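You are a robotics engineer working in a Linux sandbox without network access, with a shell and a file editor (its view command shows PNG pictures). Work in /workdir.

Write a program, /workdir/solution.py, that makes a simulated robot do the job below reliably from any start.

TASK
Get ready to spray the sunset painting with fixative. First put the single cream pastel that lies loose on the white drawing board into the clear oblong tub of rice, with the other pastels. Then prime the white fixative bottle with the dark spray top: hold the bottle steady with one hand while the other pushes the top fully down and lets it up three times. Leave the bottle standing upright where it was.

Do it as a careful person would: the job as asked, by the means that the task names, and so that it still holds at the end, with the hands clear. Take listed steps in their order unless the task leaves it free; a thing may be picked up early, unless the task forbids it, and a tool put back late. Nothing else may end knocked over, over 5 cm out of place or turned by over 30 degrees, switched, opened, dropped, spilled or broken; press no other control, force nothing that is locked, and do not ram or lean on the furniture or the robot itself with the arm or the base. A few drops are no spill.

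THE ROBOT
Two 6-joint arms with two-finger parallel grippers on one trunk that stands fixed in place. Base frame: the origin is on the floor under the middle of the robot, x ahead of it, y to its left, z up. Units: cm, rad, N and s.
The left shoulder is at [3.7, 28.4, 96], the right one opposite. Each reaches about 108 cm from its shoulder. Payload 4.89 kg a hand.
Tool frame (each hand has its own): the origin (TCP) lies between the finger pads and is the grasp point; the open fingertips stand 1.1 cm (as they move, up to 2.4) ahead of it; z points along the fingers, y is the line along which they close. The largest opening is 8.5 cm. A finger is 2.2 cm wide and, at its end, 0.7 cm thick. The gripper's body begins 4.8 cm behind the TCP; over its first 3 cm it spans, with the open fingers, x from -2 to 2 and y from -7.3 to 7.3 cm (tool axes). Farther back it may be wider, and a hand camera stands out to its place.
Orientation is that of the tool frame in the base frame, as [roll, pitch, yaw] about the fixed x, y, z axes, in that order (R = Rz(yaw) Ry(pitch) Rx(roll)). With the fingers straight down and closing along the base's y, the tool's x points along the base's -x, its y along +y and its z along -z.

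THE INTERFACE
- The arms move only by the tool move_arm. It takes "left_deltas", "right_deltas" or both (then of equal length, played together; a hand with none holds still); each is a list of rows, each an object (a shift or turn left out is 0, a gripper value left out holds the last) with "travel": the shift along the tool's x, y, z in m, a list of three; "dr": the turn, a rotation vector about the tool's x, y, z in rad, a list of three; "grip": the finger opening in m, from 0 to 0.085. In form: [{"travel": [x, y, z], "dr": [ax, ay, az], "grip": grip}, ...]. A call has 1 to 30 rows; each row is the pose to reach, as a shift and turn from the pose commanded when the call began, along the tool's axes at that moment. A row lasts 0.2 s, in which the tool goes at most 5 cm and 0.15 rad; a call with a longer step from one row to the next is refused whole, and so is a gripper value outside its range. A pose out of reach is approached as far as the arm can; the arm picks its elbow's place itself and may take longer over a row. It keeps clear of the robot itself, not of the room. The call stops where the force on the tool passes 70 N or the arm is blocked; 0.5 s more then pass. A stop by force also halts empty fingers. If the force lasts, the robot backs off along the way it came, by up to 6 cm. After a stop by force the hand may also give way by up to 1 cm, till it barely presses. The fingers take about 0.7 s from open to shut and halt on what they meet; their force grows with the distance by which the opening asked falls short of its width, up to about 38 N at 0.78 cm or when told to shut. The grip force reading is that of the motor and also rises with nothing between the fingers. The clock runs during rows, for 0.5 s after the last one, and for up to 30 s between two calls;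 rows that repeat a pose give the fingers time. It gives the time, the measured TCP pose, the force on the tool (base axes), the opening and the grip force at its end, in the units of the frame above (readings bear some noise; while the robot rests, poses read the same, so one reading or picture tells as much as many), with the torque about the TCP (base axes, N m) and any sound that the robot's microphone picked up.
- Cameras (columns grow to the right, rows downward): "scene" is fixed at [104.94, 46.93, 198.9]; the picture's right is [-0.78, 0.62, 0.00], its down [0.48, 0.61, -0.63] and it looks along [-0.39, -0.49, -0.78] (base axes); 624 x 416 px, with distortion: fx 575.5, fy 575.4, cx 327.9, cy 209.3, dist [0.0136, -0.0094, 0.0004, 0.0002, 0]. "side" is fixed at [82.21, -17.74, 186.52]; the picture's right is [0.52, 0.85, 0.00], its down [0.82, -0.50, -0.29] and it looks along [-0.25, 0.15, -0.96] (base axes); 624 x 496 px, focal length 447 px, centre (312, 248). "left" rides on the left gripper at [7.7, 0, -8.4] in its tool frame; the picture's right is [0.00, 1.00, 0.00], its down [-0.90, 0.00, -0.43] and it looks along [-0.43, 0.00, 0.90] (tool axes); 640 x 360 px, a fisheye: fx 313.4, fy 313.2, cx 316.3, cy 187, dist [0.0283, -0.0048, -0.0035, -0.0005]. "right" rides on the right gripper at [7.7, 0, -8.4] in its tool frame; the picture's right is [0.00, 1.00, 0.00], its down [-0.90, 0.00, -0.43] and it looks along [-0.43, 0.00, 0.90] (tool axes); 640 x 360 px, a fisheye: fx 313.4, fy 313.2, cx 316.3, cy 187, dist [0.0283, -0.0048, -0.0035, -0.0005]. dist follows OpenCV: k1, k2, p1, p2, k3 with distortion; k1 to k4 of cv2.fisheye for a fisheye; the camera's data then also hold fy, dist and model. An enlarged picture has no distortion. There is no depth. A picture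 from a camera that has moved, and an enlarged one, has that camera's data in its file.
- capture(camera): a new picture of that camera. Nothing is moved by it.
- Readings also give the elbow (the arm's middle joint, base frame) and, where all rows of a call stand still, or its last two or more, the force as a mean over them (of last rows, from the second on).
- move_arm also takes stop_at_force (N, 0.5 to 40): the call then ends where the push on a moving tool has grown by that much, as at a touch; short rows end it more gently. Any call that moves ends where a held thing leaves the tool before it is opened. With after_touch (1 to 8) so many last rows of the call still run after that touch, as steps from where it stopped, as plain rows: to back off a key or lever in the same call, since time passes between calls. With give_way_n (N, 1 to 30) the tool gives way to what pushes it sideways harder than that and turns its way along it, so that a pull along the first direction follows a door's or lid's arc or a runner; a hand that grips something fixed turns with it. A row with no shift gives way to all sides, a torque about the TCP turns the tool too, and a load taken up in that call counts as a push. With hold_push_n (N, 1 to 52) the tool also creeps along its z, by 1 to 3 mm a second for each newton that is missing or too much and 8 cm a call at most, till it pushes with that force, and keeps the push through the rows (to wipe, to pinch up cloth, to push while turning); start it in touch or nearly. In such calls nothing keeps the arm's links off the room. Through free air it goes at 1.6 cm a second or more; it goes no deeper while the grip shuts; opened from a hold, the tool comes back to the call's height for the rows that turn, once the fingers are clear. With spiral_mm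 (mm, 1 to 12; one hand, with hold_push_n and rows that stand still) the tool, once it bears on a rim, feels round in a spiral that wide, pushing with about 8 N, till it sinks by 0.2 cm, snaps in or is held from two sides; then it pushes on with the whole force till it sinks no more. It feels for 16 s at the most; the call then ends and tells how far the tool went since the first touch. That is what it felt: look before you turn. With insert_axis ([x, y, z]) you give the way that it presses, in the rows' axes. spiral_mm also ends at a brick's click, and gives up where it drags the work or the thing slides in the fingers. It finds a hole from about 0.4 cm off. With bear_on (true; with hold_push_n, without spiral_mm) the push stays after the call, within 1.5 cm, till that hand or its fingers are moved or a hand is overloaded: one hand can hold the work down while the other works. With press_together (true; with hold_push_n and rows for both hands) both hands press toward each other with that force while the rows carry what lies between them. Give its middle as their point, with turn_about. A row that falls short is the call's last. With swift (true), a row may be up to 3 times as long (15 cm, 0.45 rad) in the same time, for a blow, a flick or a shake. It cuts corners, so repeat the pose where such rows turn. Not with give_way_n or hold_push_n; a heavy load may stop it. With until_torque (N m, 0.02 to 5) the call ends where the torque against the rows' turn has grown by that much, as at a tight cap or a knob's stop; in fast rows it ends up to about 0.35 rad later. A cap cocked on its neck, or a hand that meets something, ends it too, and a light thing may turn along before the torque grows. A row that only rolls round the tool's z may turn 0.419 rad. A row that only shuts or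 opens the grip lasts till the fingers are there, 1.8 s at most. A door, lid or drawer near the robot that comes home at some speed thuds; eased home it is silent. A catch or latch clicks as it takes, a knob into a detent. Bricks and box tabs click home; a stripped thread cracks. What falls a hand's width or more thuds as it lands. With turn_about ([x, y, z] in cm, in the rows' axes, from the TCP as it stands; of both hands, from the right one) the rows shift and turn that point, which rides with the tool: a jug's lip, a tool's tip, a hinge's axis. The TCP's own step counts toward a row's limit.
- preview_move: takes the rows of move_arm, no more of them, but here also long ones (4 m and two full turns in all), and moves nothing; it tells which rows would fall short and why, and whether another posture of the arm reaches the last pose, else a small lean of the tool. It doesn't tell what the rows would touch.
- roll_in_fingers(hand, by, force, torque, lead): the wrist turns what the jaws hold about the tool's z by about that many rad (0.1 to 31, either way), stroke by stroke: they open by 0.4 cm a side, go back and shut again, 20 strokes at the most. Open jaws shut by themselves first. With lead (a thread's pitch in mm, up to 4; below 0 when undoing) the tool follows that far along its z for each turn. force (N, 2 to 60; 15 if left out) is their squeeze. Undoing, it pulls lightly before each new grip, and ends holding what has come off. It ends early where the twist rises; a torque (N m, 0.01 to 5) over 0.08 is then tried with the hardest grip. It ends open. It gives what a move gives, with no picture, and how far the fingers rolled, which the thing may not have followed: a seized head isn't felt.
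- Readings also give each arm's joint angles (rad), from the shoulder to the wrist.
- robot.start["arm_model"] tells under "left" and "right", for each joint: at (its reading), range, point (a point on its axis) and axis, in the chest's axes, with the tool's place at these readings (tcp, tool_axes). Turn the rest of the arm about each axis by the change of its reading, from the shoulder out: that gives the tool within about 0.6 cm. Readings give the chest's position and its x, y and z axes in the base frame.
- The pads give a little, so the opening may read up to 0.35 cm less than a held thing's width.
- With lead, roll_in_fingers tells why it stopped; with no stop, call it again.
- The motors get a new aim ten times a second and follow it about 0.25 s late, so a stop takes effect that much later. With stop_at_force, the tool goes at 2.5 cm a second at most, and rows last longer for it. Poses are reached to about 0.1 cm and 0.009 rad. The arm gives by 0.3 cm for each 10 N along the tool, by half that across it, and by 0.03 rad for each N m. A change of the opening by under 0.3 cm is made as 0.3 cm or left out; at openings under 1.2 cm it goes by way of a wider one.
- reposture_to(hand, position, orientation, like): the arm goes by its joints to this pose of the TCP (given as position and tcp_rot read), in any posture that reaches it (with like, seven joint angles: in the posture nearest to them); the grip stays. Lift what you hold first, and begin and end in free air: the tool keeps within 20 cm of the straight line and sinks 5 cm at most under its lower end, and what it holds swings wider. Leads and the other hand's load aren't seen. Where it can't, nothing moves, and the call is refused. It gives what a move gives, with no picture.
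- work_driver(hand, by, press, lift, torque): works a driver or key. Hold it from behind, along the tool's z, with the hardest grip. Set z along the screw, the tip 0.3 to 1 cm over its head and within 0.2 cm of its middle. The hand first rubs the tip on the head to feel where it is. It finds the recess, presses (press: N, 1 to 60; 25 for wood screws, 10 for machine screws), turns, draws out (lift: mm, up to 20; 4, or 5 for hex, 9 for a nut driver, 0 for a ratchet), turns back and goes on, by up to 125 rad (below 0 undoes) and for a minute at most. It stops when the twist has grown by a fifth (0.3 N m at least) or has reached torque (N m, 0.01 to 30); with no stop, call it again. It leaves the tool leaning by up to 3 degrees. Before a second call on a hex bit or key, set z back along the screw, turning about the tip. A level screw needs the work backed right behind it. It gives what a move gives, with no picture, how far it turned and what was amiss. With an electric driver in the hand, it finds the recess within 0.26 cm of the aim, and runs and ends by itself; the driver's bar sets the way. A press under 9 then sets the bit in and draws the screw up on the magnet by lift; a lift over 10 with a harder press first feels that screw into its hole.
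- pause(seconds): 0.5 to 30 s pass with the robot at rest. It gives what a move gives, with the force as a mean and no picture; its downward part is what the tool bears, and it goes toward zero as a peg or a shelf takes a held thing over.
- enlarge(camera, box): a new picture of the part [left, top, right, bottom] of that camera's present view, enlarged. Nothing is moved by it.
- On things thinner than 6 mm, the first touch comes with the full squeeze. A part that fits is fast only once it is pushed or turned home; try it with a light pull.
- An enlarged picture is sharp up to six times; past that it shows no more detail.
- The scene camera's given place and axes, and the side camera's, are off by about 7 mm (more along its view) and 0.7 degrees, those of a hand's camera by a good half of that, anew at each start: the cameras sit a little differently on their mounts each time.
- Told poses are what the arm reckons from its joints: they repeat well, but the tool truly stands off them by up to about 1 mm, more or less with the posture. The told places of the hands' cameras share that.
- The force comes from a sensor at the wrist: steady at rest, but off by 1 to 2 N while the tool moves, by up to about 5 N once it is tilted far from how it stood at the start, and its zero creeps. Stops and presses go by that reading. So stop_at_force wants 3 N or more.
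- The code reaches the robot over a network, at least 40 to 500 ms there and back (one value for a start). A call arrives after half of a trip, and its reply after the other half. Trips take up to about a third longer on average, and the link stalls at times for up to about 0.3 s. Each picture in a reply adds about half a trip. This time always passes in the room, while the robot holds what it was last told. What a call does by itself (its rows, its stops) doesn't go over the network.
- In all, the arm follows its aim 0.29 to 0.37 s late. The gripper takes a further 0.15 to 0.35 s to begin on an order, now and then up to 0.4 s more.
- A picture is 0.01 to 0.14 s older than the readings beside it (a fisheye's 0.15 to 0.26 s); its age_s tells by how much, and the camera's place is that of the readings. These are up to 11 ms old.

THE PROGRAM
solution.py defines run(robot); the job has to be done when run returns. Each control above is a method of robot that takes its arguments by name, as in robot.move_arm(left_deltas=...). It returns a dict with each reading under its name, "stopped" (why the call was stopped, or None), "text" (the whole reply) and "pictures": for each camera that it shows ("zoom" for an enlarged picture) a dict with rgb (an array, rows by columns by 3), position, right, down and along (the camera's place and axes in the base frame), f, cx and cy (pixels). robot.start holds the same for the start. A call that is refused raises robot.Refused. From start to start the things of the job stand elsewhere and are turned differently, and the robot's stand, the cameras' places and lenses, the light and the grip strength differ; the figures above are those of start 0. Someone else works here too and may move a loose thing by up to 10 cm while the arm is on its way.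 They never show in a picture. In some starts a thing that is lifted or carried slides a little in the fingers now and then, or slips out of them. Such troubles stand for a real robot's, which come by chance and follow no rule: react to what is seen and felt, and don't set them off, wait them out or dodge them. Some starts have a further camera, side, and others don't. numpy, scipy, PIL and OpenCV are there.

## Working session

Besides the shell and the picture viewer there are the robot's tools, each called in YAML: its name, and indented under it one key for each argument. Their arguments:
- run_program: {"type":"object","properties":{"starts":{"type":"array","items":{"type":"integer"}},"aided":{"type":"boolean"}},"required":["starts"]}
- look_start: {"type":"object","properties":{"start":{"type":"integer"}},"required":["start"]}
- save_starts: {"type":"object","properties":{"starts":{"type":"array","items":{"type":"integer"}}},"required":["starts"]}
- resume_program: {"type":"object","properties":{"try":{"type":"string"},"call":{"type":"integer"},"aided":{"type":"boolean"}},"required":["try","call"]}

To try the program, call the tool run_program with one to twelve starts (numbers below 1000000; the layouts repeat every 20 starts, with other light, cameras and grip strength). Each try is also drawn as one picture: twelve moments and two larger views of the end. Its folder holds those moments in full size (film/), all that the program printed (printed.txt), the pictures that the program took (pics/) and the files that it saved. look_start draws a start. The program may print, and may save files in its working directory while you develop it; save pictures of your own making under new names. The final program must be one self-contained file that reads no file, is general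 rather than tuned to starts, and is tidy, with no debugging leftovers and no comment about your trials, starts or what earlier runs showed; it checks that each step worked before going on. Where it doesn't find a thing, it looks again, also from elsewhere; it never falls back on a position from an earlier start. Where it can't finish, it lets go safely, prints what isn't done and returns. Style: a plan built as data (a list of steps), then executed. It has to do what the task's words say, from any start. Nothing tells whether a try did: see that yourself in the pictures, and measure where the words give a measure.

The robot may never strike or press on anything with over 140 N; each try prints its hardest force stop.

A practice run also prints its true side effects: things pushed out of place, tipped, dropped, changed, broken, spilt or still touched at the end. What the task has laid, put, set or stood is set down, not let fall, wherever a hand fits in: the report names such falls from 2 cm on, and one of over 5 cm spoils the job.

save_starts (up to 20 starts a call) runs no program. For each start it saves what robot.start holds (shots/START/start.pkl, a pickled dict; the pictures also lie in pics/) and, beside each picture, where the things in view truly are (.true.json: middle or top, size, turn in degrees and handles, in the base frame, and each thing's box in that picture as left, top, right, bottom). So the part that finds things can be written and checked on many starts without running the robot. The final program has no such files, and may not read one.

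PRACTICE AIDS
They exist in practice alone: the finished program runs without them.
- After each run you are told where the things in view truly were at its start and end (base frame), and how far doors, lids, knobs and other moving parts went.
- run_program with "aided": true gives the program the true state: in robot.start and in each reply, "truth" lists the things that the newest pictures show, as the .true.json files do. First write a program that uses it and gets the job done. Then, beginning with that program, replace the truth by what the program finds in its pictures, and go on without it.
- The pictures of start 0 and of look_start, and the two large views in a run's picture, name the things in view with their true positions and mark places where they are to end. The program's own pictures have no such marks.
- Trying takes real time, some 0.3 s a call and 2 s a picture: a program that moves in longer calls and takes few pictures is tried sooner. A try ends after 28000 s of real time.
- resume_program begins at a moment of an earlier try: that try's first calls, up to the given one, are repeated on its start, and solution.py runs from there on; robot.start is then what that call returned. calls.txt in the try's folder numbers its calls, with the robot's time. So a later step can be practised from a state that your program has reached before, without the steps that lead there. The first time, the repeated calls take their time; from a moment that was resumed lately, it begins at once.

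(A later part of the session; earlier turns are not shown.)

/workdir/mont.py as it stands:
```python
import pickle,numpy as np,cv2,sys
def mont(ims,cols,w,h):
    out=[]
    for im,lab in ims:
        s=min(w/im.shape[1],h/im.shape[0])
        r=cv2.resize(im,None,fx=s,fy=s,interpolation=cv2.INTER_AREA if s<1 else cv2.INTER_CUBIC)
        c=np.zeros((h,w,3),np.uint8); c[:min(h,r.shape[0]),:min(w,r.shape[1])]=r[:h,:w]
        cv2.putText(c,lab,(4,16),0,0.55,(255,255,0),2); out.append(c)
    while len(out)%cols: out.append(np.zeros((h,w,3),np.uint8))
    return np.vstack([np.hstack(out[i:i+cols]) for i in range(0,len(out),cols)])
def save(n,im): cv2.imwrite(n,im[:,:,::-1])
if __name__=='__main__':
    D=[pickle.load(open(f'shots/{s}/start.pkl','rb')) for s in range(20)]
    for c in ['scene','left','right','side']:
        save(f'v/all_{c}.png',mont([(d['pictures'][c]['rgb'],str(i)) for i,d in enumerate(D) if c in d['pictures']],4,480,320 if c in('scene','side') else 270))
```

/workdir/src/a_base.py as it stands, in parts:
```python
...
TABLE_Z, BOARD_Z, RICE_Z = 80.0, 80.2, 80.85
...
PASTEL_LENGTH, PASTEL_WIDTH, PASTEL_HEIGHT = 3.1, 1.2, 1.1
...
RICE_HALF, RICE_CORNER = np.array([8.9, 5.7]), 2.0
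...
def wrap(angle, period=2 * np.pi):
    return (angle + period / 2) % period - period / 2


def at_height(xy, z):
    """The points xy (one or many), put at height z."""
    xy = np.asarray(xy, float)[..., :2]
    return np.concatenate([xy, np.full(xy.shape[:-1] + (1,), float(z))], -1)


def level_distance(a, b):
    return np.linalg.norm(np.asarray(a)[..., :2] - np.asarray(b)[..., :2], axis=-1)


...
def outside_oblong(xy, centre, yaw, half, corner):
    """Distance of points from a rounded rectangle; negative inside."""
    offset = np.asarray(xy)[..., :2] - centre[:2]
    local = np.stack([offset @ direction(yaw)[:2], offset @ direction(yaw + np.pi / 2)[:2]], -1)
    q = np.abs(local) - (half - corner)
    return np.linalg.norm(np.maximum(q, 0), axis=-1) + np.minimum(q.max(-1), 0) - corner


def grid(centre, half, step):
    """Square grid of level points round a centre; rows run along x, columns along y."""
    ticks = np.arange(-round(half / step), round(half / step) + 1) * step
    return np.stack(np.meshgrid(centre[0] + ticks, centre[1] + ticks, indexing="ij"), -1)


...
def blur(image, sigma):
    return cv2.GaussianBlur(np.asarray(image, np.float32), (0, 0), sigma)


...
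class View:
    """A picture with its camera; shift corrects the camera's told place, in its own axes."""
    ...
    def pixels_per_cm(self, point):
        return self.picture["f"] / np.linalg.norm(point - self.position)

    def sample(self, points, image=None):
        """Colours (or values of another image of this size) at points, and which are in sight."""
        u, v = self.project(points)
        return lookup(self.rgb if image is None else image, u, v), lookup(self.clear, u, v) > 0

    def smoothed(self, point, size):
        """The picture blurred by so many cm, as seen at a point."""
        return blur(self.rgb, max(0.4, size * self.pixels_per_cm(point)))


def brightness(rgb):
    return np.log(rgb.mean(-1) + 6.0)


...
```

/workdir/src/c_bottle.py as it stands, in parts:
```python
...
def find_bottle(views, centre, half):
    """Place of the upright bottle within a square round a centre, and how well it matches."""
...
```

View /workdir/v/a.png

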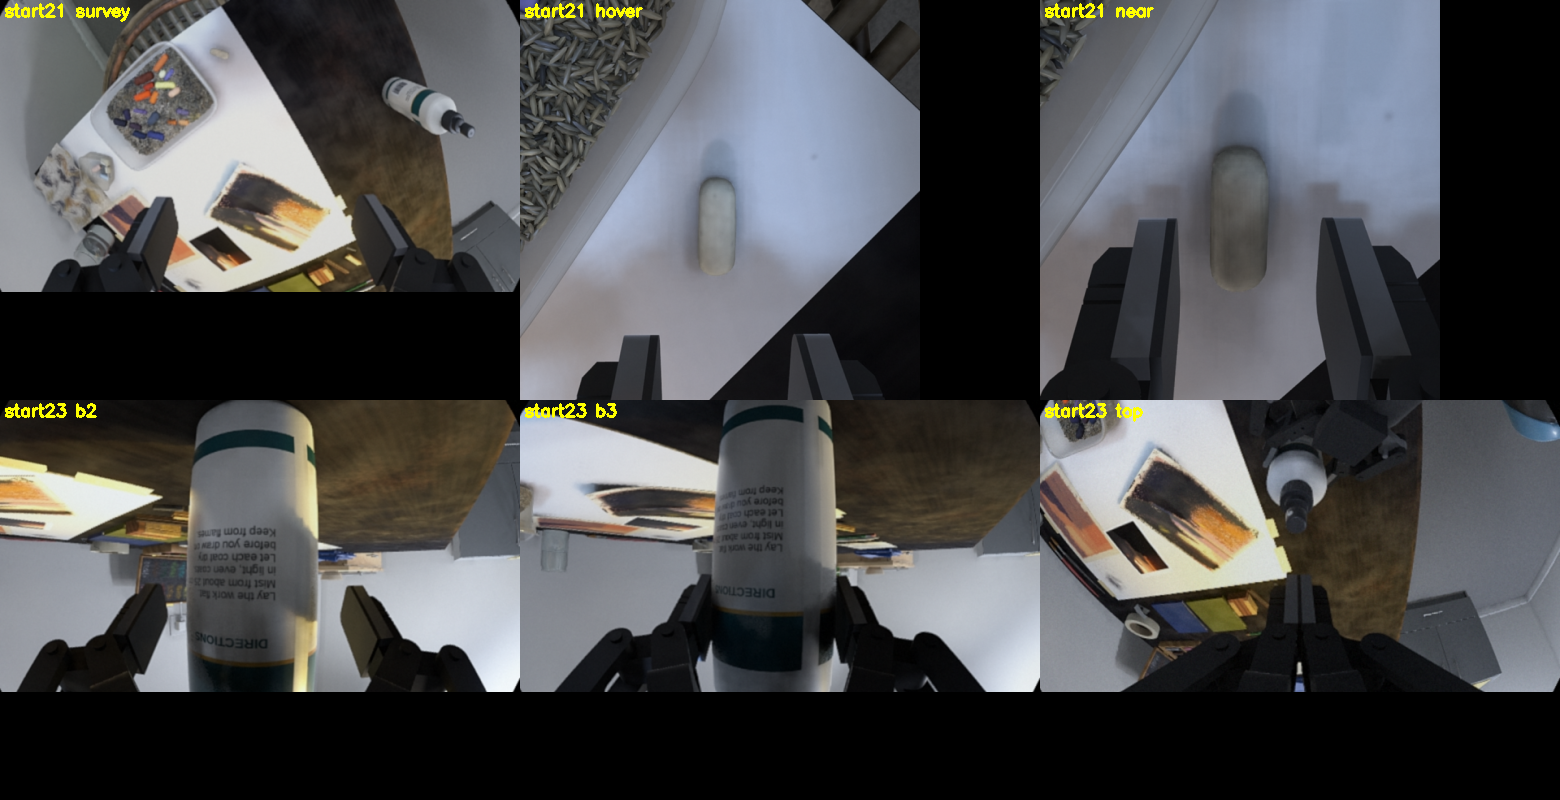

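```bash
cd /workdir; cat > dev.py <<'E'
import pickle,json,glob,time,sys,os
for f in ['a_base','b_board','c_bottle','d_hand']:
    if os.path.exists(f'src/{f}.py'): exec(open(f'src/{f}.py').read())
from mont import mont,save
np.set_printoptions(precision=2,suppress=True,linewidth=200)
def load(f,cal=True):
    d=pickle.load(open(f,'rb')); v=View(d['pic'],d['shift'] if cal else np.zeros(3)); v.clear=d['clear']; return v,d
def truth(s):
    T={}
    for f in glob.glob(f'shots/{s}/pics/*.true.json'):
        for t in json.load(open(f))['things']: T[t['name']]=t
    return T
E
cat > t2.py <<'E'
from dev import *
rng=np.random.default_rng(0)
for r in sorted(glob.glob('runs/004_*')):
    out=[]
    for n in ['strip','b0','b1','b2','b3','top','b4']:
        v,d=load(f'{r}/{n}.pkl'); B=np.array(d['truth']['fixative bottle']['centre'][:2])
        half=14 if n in('strip','b0','b4') else 3
        b,sc=find_bottle([v],B+rng.uniform(-.6,.6,2)*half,half); out.append(f'{n} {b[0]-B[0]:5.2f} {b[1]-B[1]:5.2f} ({sc:.2f})')
    print(r[-2:],' '.join(out))
    print('      shifts',[pickle.load(open(f'{r}/{n}.pkl','rb'))['shift'].round(2).tolist() for n in ['strip','b0','b1','survey','top']])
E
python3 t2.py; python3 - <<'E'
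import sys,glob; sys.path.insert(0,'/workdir')
from dev import *
ims=[]
for r in sorted(glob.glob('runs/004_*')):
    for n in ['survey_wide','survey_pastel']: ims.append((load(f'{r}/{n}.pkl')[0].picture['rgb'],r[-2:]+n))
save('v/a.png',mont(ims,5,380,380))
E
```

```text
20 strip -0.05 -0.12 (0.53) b0  0.24 -0.12 (0.63) b1  0.41 -0.17 (0.45) b2  0.27 -0.07 (0.58) b3  0.31 -0.13 (0.57) top -0.06 -0.05 (0.37) b4  0.46 -0.24 (0.64)
      shifts [[0.48, -0.36, 0.3], [0.42, -0.27, 0.27], [0.42, -0.27, 0.27], [-0.36, -0.03, 0.24], [-0.36, -0.03, 0.24]]
21 strip -0.14 -0.11 (0.57) b0 -0.04 -0.01 (0.78) b1 -0.14  0.03 (0.67) b2 -0.10 -0.01 (0.72) b3 -0.07 -0.01 (0.72) top  0.11 -0.16 (0.38) b4 -0.15 -0.01 (0.78)
      shifts [[0.09, -0.42, 0.36], [0.09, -0.48, 0.33], [0.09, -0.54, 0.3], [-0.45, -0.06, 0.63], [-0.45, -0.06, 0.63]]
22 strip  0.37 -0.32 (0.58) b0  0.13 -0.23 (0.72) b1 -0.02 -0.20 (0.56) b2  0.23 -0.14 (0.58) b3  0.25 -0.16 (0.58) top  0.11  0.03 (0.35) b4  0.06 -0.19 (0.72)
      shifts [[-0.18, 0.39, -0.09], [-0.21, 0.15, -0.03], [-0.24, 0.15, -0.06], [0.06, -0.33, -0.24], [0.06, -0.33, -0.24]]
23 strip -0.02 -0.17 (0.61) b0  0.04  0.01 (0.76) b1  0.07 -0.05 (0.62) b2  0.19 -0.05 (0.57) b3  0.14  0.17 (0.55) top -0.04 -0.15 (0.36) b4  0.16  0.03 (0.73)
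      shifts [[0.24, 0.39, 0.42], [0.21, 0.45, 0.42], [0.21, 0.45, 0.42], [0.0, 0.27, 0.48], [0.0, 0.27, 0.48]]
24 strip  0.02 -0.22 (0.61) b0  0.33 -0.12 (0.76) b1  0.15 -0.03 (0.57) b2  0.24  0.08 (0.69) b3  0.24  0.08 (0.73) top -0.02 -0.01 (0.40) b4  0.20 -0.08 (0.76)
      shifts [[0.09, -0.12, 0.27], [0.12, -0.06, 0.18], [0.15, -0.06, 0.18], [0.03, -0.24, 0.87], [0.03, -0.24, 0.87]]
25 strip  0.08 -0.02 (0.60) b0  0.59 -0.06 (0.59) b1  0.76 -0.10 (0.38) b2  0.43 -0.01 (0.55) b3  0.62 -0.03 (0.45) top  0.29  0.03 (0.29) b4  0.61 -0.05 (0.58)
      shifts [[-0.36, -0.39, 0.03], [-0.33, -0.36, -0.03], [-0.33, -0.3, -0.0], [0.21, -0.12, -0.03], [0.21, -0.12, -0.03]]
26 strip -0.43  0.15 (0.62) b0 -0.14  0.06 (0.71) b1  0.07  0.02 (0.60) b2  0.17 -0.01 (0.63) b3  0.16 -0.03 (0.63) top -0.12 -0.10 (0.38) b4 -0.16 -0.01 (0.72)
      shifts [[-0.27, -0.27, 0.24], [-0.27, -0.15, 0.36], [-0.3, -0.12, 0.33], [0.36, -0.21, -0.27], [0.36, -0.21, -0.27]]
27 strip -0.89  0.87 (0.43) b0 -0.08 -0.00 (0.72) b1  0.05  0.07 (0.57) b2  0.12  0.14 (0.66) b3  0.22  0.00 (0.59) top  0.09  0.09 (0.30) b4 -0.03 -0.02 (0.73)
      shifts [[0.78, -0.6, -1.02], [0.06, -0.27, 1.11], [0.06, -0.24, 1.14], [-0.39, 0.36, 0.51], [-0.39, 0.36, 0.51]]
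29 strip -0.11 -0.04 (0.65) b0  0.13  0.02 (0.77) b1  0.31  0.04 (0.48) b2  0.31  0.04 (0.58) b3  0.33  0.06 (0.58) top -0.07  0.18 (0.40) b4  0.44 -0.08 (0.73)
      shifts [[0.06, -0.39, -0.36], [0.03, -0.39, -0.42], [0.06, -0.36, -0.45], [0.39, -0.51, -0.27], [0.39, -0.51, -0.27]]
30 strip -0.33 -0.35 (0.69) b0 -0.02 -0.12 (0.70) b1  0.14 -0.06 (0.64) b2  0.12 -0.04 (0.68) b3  0.10  0.04 (0.66) top -0.34 -0.15 (0.36) b4 -0.03 -0.19 (0.74)
      shifts [[0.18, 0.21, 0.24], [0.18, 0.3, 0.24], [0.18, 0.24, 0.18], [0.06, 0.09, -0.51], [0.06, 0.09, -0.51]]
```

View /workdir/v/a.png

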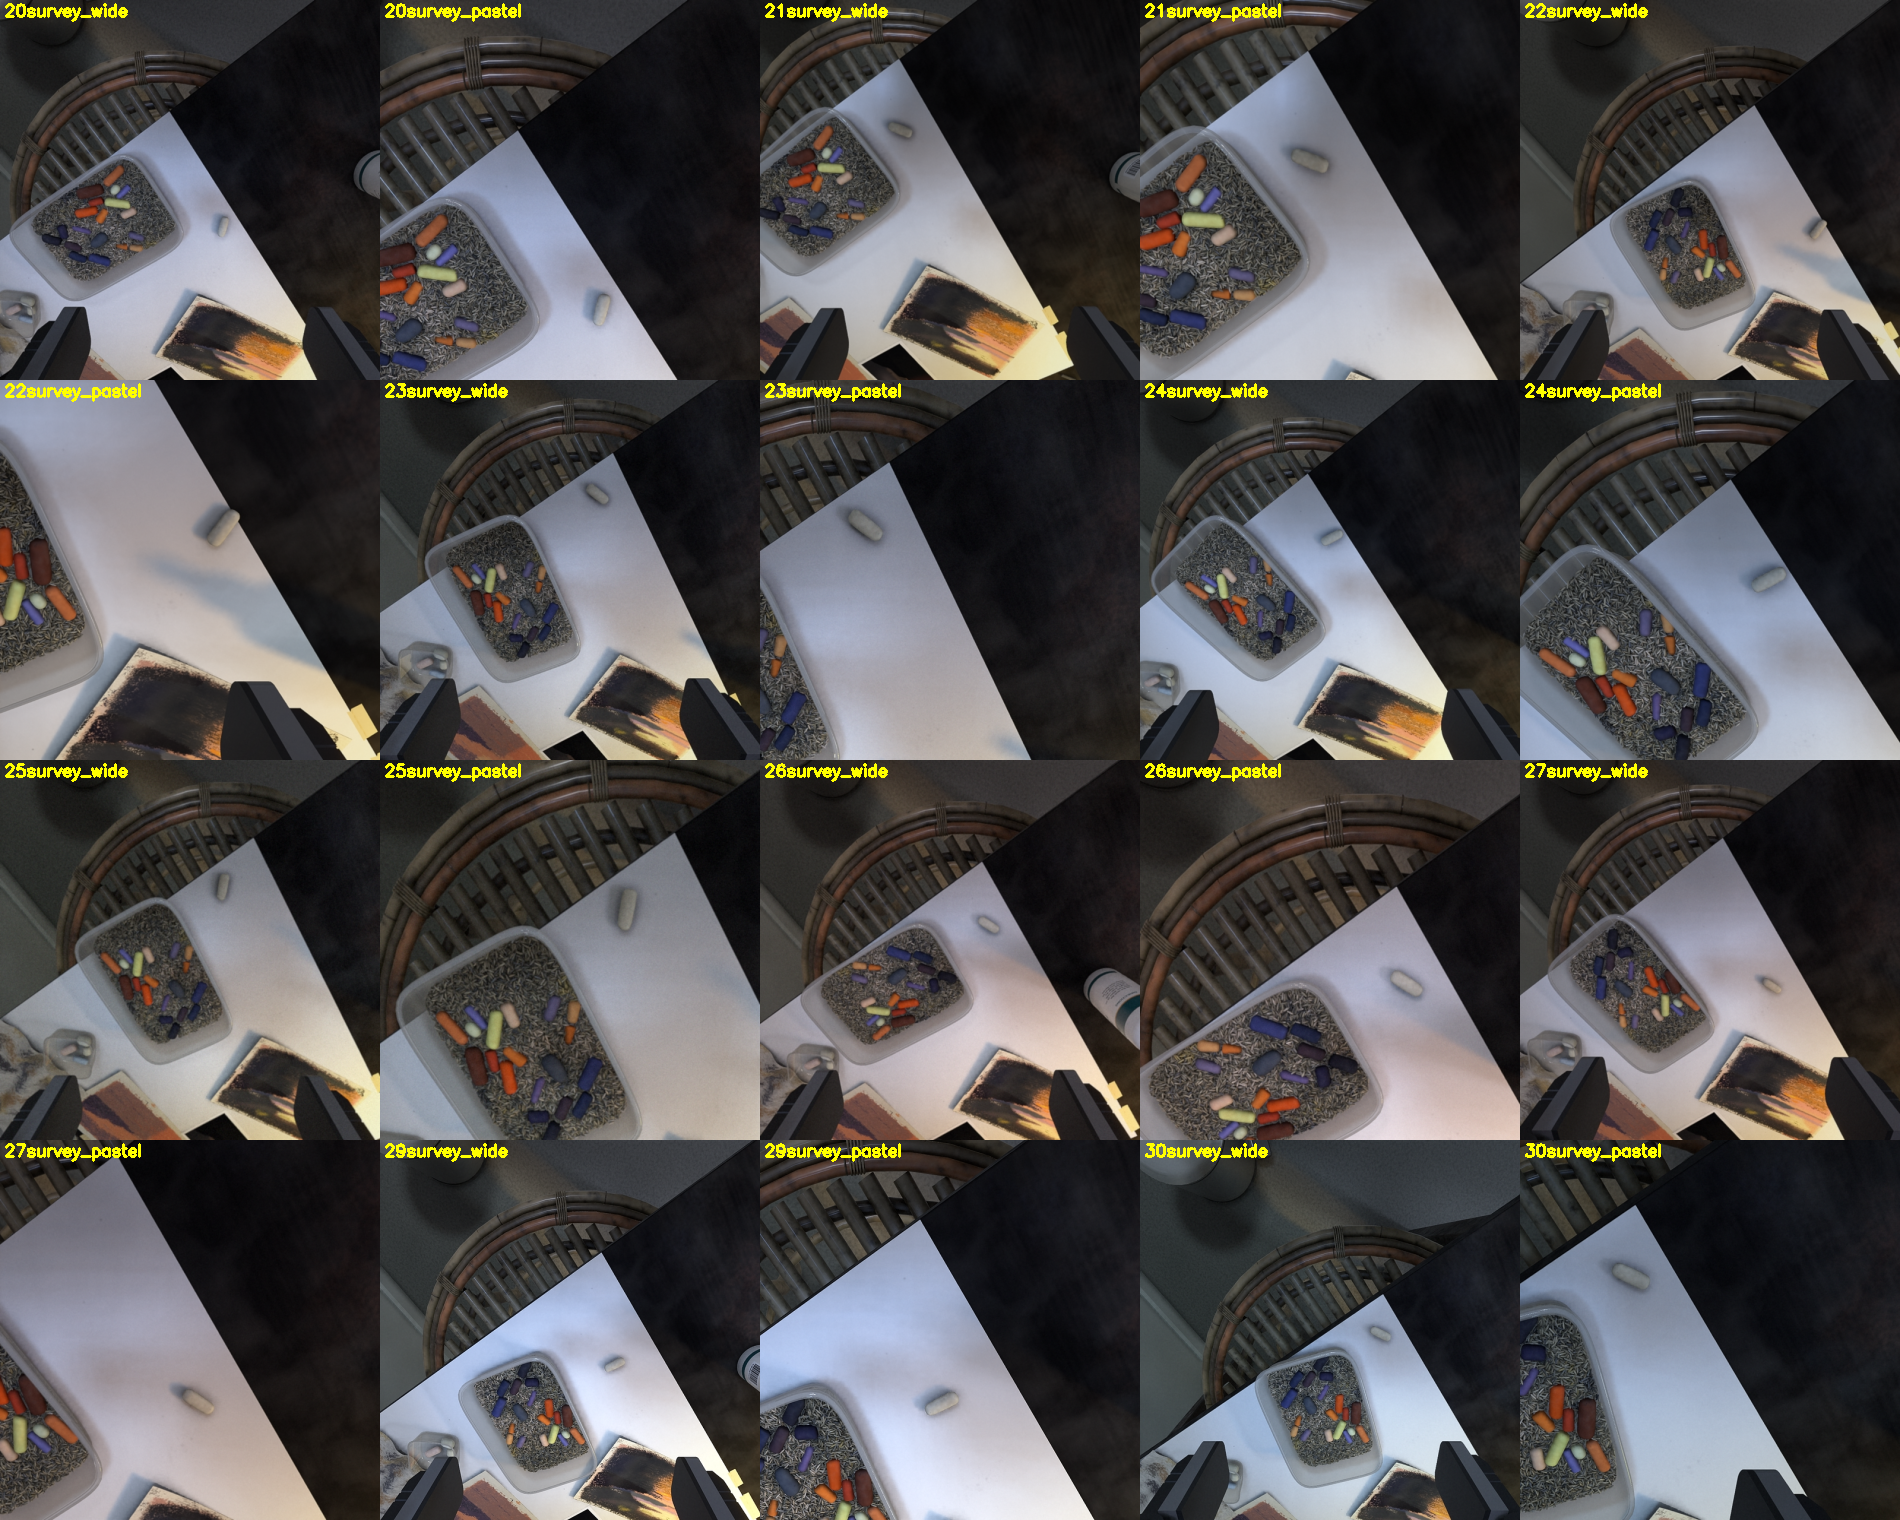

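```bash
cd /workdir; cat > t3.py <<'E'
from dev import *
ims=[]
for r,n in [(20,'survey_wide'),(22,'survey_wide'),(27,'survey_wide'),(30,'survey_wide'),(25,'survey_wide'),(22,'hover'),(26,'near'),(27,'near'),(24,'after'),(22,'after')]:
    v,d=load(f'runs/004_start{r}/{n}.pkl'); P=np.array(d['truth']['cream pastel']['centre'])
    G=grid(P,7,.1); rgb,seen=v.sample(at_height(G,P[2]),v.smoothed(P,.05))
    l=np.log(rgb+4); g=2*l[...,1]-l[...,0]-l[...,2]; w=l[...,0]-l[...,2]; b=brightness(rgb)
    m=outside_oblong(G,P,np.radians(d['truth']['cream pastel']['yaw']),np.array([1.55,.6]),.45)
    f=lambda x:f'{np.median(x[m<-.2]):.2f}/{np.median(x[(m>.4)&(m<1.5)&seen]):.2f}'
    print(r,n,'g',f(g),'w',f(w),'b',f(b))
    col=lambda x,s:cv2.applyColorMap(np.clip(128+(x-np.median(x[(m>.4)&(m<1.5)]))*s,0,255).astype('u1'),cv2.COLORMAP_TURBO)[...,::-1]
    ims.append(np.vstack([rgb.astype('u1'),col(g,600),col(w,350)]))
save('v/a.png',cv2.resize(np.hstack(ims),None,fx=1.3,fy=1.3))
E
python3 t3.py
```

```text
20 survey_wide g -0.01/-0.08 w 0.02/-0.10 b 5.13/5.20
22 survey_wide g 0.01/-0.05 w 0.15/0.09 b 4.90/4.89
27 survey_wide g -0.00/-0.08 w 0.23/0.09 b 5.00/5.12
30 survey_wide g 0.02/-0.06 w -0.08/-0.22 b 4.96/5.13
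25 survey_wide g 0.04/-0.04 w 0.08/-0.08 b 4.75/4.87
22 hover g 0.01/-0.06 w 0.16/0.04 b 4.86/5.02
26 near g -0.03/-0.10 w 0.11/-0.05 b 4.59/4.94
27 near g -0.00/-0.09 w 0.23/0.08 b 4.73/4.94
24 after g 0.02/0.03 w -0.17/-0.05 b 5.08/4.21
22 after g 0.01/0.02 w 0.05/0.18 b 4.91/4.03
```

View /workdir/v/a.png

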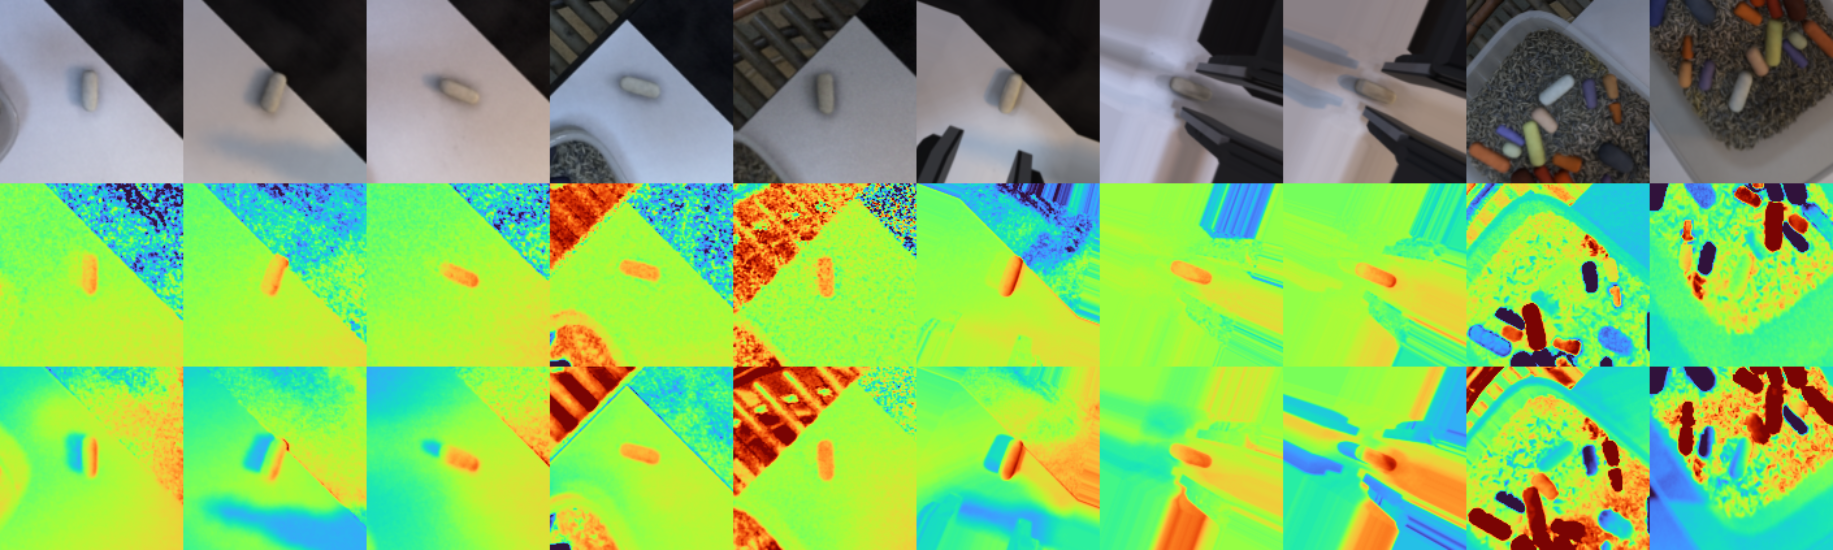

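```bash
cd /workdir; cat > src/b_board.py <<'E'

# ---------------------------------------------------------------- finding what is on the board

Found = namedtuple("Found", "place yaw score")


def disc(radius, step):
    return (np.linalg.norm(grid((0, 0), radius, step), axis=-1) <= radius).astype(np.uint8)


def mean_under(kernel, image, seen):
    """Mean of the seen pixels under a kernel at every place, and the share of them that is seen."""
    kernel = kernel.astype(np.float32) / kernel.sum()
    total, share = (cv2.filter2D(x.astype(np.float32), -1, kernel, borderType=cv2.BORDER_CONSTANT)
                    for x in (image * seen, seen))
    return total / np.maximum(share, 1e-3), share


def best_oblong(plane, step, half, corner, margin, rate):
    """Place and turn of the rounded oblong that rates best on a grid.

    rate(inside, around) gets kernels for the oblong and the margin round it and gives a map.
    """
    offsets = grid((0, 0), np.linalg.norm(half) + margin, step)

    def attempt(yaw):
        outside = outside_oblong(offsets, np.zeros(2), yaw, half, corner)
        score = rate(outside < 0, (outside > 0) & (outside < margin))
        return Found(plane.reshape(-1, 2)[np.argmax(score)], wrap(yaw, np.pi), float(score.max()))

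    rough = max(map(attempt, np.radians(np.arange(0, 180, 12))), key=lambda f: f.score)
    return max(map(attempt, rough.yaw + np.radians(np.arange(-8, 9, 2))), key=lambda f: f.score)


def find_board(views, centre, half):
    """Points of the table that most views show as white: the drawing board."""
    plane = grid(centre, half, 1.0)
    votes = np.zeros(plane.shape[:2])
    for view in views:
        light = brightness(view.rgb)
        value, seen = view.sample(at_height(plane, BOARD_Z), light)
        votes += seen * np.where(value > np.percentile(light, 99) - 0.22, 1.0, -0.6)
    labels, count = ndimage.label(ndimage.binary_opening(votes > 0, disc(1.5, 1.0)))
    if count == 0:
        return np.zeros((0, 2))
    return plane[labels == 1 + np.argmax(np.bincount(labels.ravel())[1:])]


def graininess(view, plane):
    """How much each point of a grid looks like rice (0 to 1), and which points are in sight."""
    scale = view.pixels_per_cm(at_height(plane.mean((0, 1)), RICE_Z))
    light = np.log(blur(view.rgb.mean(-1), max(0.6, 0.04 * scale)) + 20)
    ripple = np.abs(light - blur(light, max(1.2, 0.13 * scale)))
    ripple = cv2.medianBlur(np.clip(ripple * 1500, 0, 255).astype(np.uint8), 2 * int(0.3 * scale) + 3)
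    value, seen = view.sample(at_height(plane, RICE_Z), ripple.astype(np.float32) / 1500)
    return np.clip((value - 0.012) / 0.016, 0, 1), seen


def find_tub(view, centre, half):
    """The oblong bed of rice in the tub; None if it does not show."""
    step = 0.25
    plane = grid(centre, half + RICE_HALF[0], step)
    grains, seen = graininess(view, plane)

    def rate(inside, around):
        rice, shown = mean_under(inside, grains, seen)
        beyond, rim_shown = mean_under(around, grains, seen)
        return (rice - beyond) * np.minimum(np.minimum(shown, rim_shown) / 0.45, 1)

    tub = best_oblong(plane, step, RICE_HALF, RICE_CORNER, 1.3, rate)
    return tub if tub.score > 0.4 else None


def inside_tub(points, tub):
    """How far points lie inside the edge of the rice."""
    return -outside_oblong(points, tub.place, tub.yaw, RICE_HALF, RICE_CORNER)


def find_pastel(view, centre, half, height=BOARD_Z, on_board=True):
    """The cream pastel, lying at this height; None if it does not show.

    Cream is a little greener than the white of the board, in lamplight, daylight and shade alike.
    """
    step = 0.1
    plane = grid(centre, half + 3, step)
    middle = height + PASTEL_HEIGHT / 2
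    rgb, seen = view.sample(at_height(plane, middle), view.smoothed(at_height(centre, middle), 0.06))
    if seen.sum() < 500:
        return None
    red, green, blue = np.moveaxis(np.log(rgb + 4), -1, 0)
    light, warmth = brightness(rgb), red - blue
    tint = 2 * green - red - blue - 0.1 * warmth
    pale = seen & (light > np.percentile(brightness(view.rgb), 97) - 0.85)
    even = blur(np.abs(tint - blur(tint, 3)) + np.abs(light - blur(light, 3)) / 3, 2) < 0.016
    board = cv2.morphologyEx((pale & even).astype(np.uint8), cv2.MORPH_OPEN, disc(0.8, step)) > 0
    if board.sum() < 200:
        return None

    def against_board(channel):
        usual = np.median(channel[board])
        return channel - usual - blur((channel - usual) * board, 25) / (blur(board, 25) + 0.02)

    tint, warmth = against_board(tint), against_board(warmth)
    cream = pale * (np.abs(warmth - 0.1) < 0.3) * np.interp(tint, [0.015, 0.05, 0.11, 0.16], [0, 1, 1, 0])
    white = pale & (np.abs(tint) < 0.03)
    setting = mean_under(disc(3.2, step) - disc(2.0, step), white, seen)[0]
    allowed = (setting > 0.45) | (not on_board)
    allowed &= np.abs(plane - centre[:2]).max(-1) <= half

    def rate(inside, around):
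        body, shown = mean_under(inside, cream, seen)
        return (body - mean_under(around, cream, seen)[0]) * allowed * np.minimum(shown / 0.7, 1)

    pastel = best_oblong(plane, step, np.array([PASTEL_LENGTH, PASTEL_WIDTH]) / 2, 0.45, 0.6, rate)
    return pastel if pastel.score > PASTEL_MIN else None
PASTEL_MIN=0.0
E
cat > t4.py <<'E'
from dev import *
ims=[]
for s in range(20):
    d=pickle.load(open(f'shots/{s}/start.pkl','rb')); T=truth(s); o=[]
    for cams in (['scene','left','right','side'],['scene','left','right']):
        b=find_board([View(d['pictures'][c]) for c in cams],(75,0),60); near=b[level_distance(b,(6,-42))<95]; o.append(f'{len(b)} {len(near)} {near.mean(0)} {near.min(0)} {near.max(0)}')
    if s%3==0: print(s,*o,T['cream pastel']['centre'][:2],T['rice tub']['centre'][:2])
for r in sorted(glob.glob('runs/004_*')):
    out=[];t=time.time()
    for n,half in [('survey_wide',20),('survey_tub',6),('over',10),('after',6)]:
        v,d=load(f'{r}/{n}.pkl'); U=d['truth']['rice tub']; C=np.array(U['centre'][:2])
        f=find_tub(v,C+[.3*half,-.2*half],half)
        out.append(f'{n} '+(f'{f.place-C} {np.degrees(wrap(f.yaw-np.radians(U["yaw"]),np.pi)):.0f} ({f.score:.2f})' if f else 'None'))
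        if r[-2:] in('21','25','29'):
            g,seen=graininess(v,grid(C,16,.12)); ims.append((np.dstack([g*255,g*255,np.where(seen,g*255,128)]).astype('u1'),r[-2:]+n))
    print(r[-2:],*out,round(time.time()-t,1))
    out=[];t=time.time()
    for n,half in [('survey_wide',26),('survey_pastel',15),('hover',6),('near',3),('after',10)]:
        v,d=load(f'{r}/{n}.pkl'); U=d['truth']['cream pastel']; C=np.array(U['centre'][:2])
        f=find_pastel(v,C+[.3*half,-.2*half],half,*((RICE_Z,False) if n=='after' else ()))
        out.append(f'{n} '+(f'{f.place-C} {np.degrees(wrap(f.yaw-np.radians(U["yaw"]),np.pi)):.0f} ({f.score:.2f})' if f else 'None'))
    print('     ',*out,round(time.time()-t,1))
save('v/a.png',mont(ims,6,267,267))
E
python3 t4.py
```

```text
0 1288 681 [ 87.3  -20.51] [ 66. -48.] [100.   4.] 1277 657 [ 87.23 -20.38] [ 66. -48.] [100.   4.] [78.0, -9.8] [80.8, -26.9]
3 1627 692 [ 81.79 -10.38] [ 62. -38.] [99. 12.] 1354 581 [ 81.07 -10.05] [ 63. -36.] [99. 11.] [65.6, -10.1] [81.5, -18.2]
6 920 614 [ 85.05 -14.46] [ 65. -42.] [100.   6.] 1254 511 [ 84.13 -11.06] [ 65. -30.] [100.   6.] [71.6, -10.5] [83.3, -22.1]
9 502 479 [79.43 -9.23] [ 66. -30.] [94.  7.] 595 4 [ 99.  -24.5] [ 99. -26.] [ 99. -23.] [78.4, -7.8] [89.3, -18.0]
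12 953 750 [ 81.5  -17.87] [ 63. -45.] [100.   7.] 932 723 [ 81.38 -17.57] [ 63. -45.] [100.   8.] [72.4, -7.3] [85.8, -21.5]/workdir/t4.py:6: RuntimeWarning: Mean of empty slice.
  b=find_board([View(d['pictures'][c]) for c in cams],(75,0),60); near=b[level_distance(b,(6,-42))<95]; o.append(f'{len(b)} {len(near)} {near.mean(0)} {near.min(0)} {near.max(0)}')
numpy/_core/_methods.py:136: RuntimeWarning: invalid value encountered in divide
  ret = um.true_divide(
Traceback (most recent call last):
  File "/workdir/t4.py", line 6, in <module>
    b=find_board([View(d['pictures'][c]) for c in cams],(75,0),60); near=b[level_distance(b,(6,-42))<95]; o.append(f'{len(b)} {len(near)} {near.mean(0)} {near.min(0)} {near.max(0)}')
                                                                                                                                                          ~~~~~~~~^^^
ValueError: zero-size array to reduction operation minimum which has no identity
```

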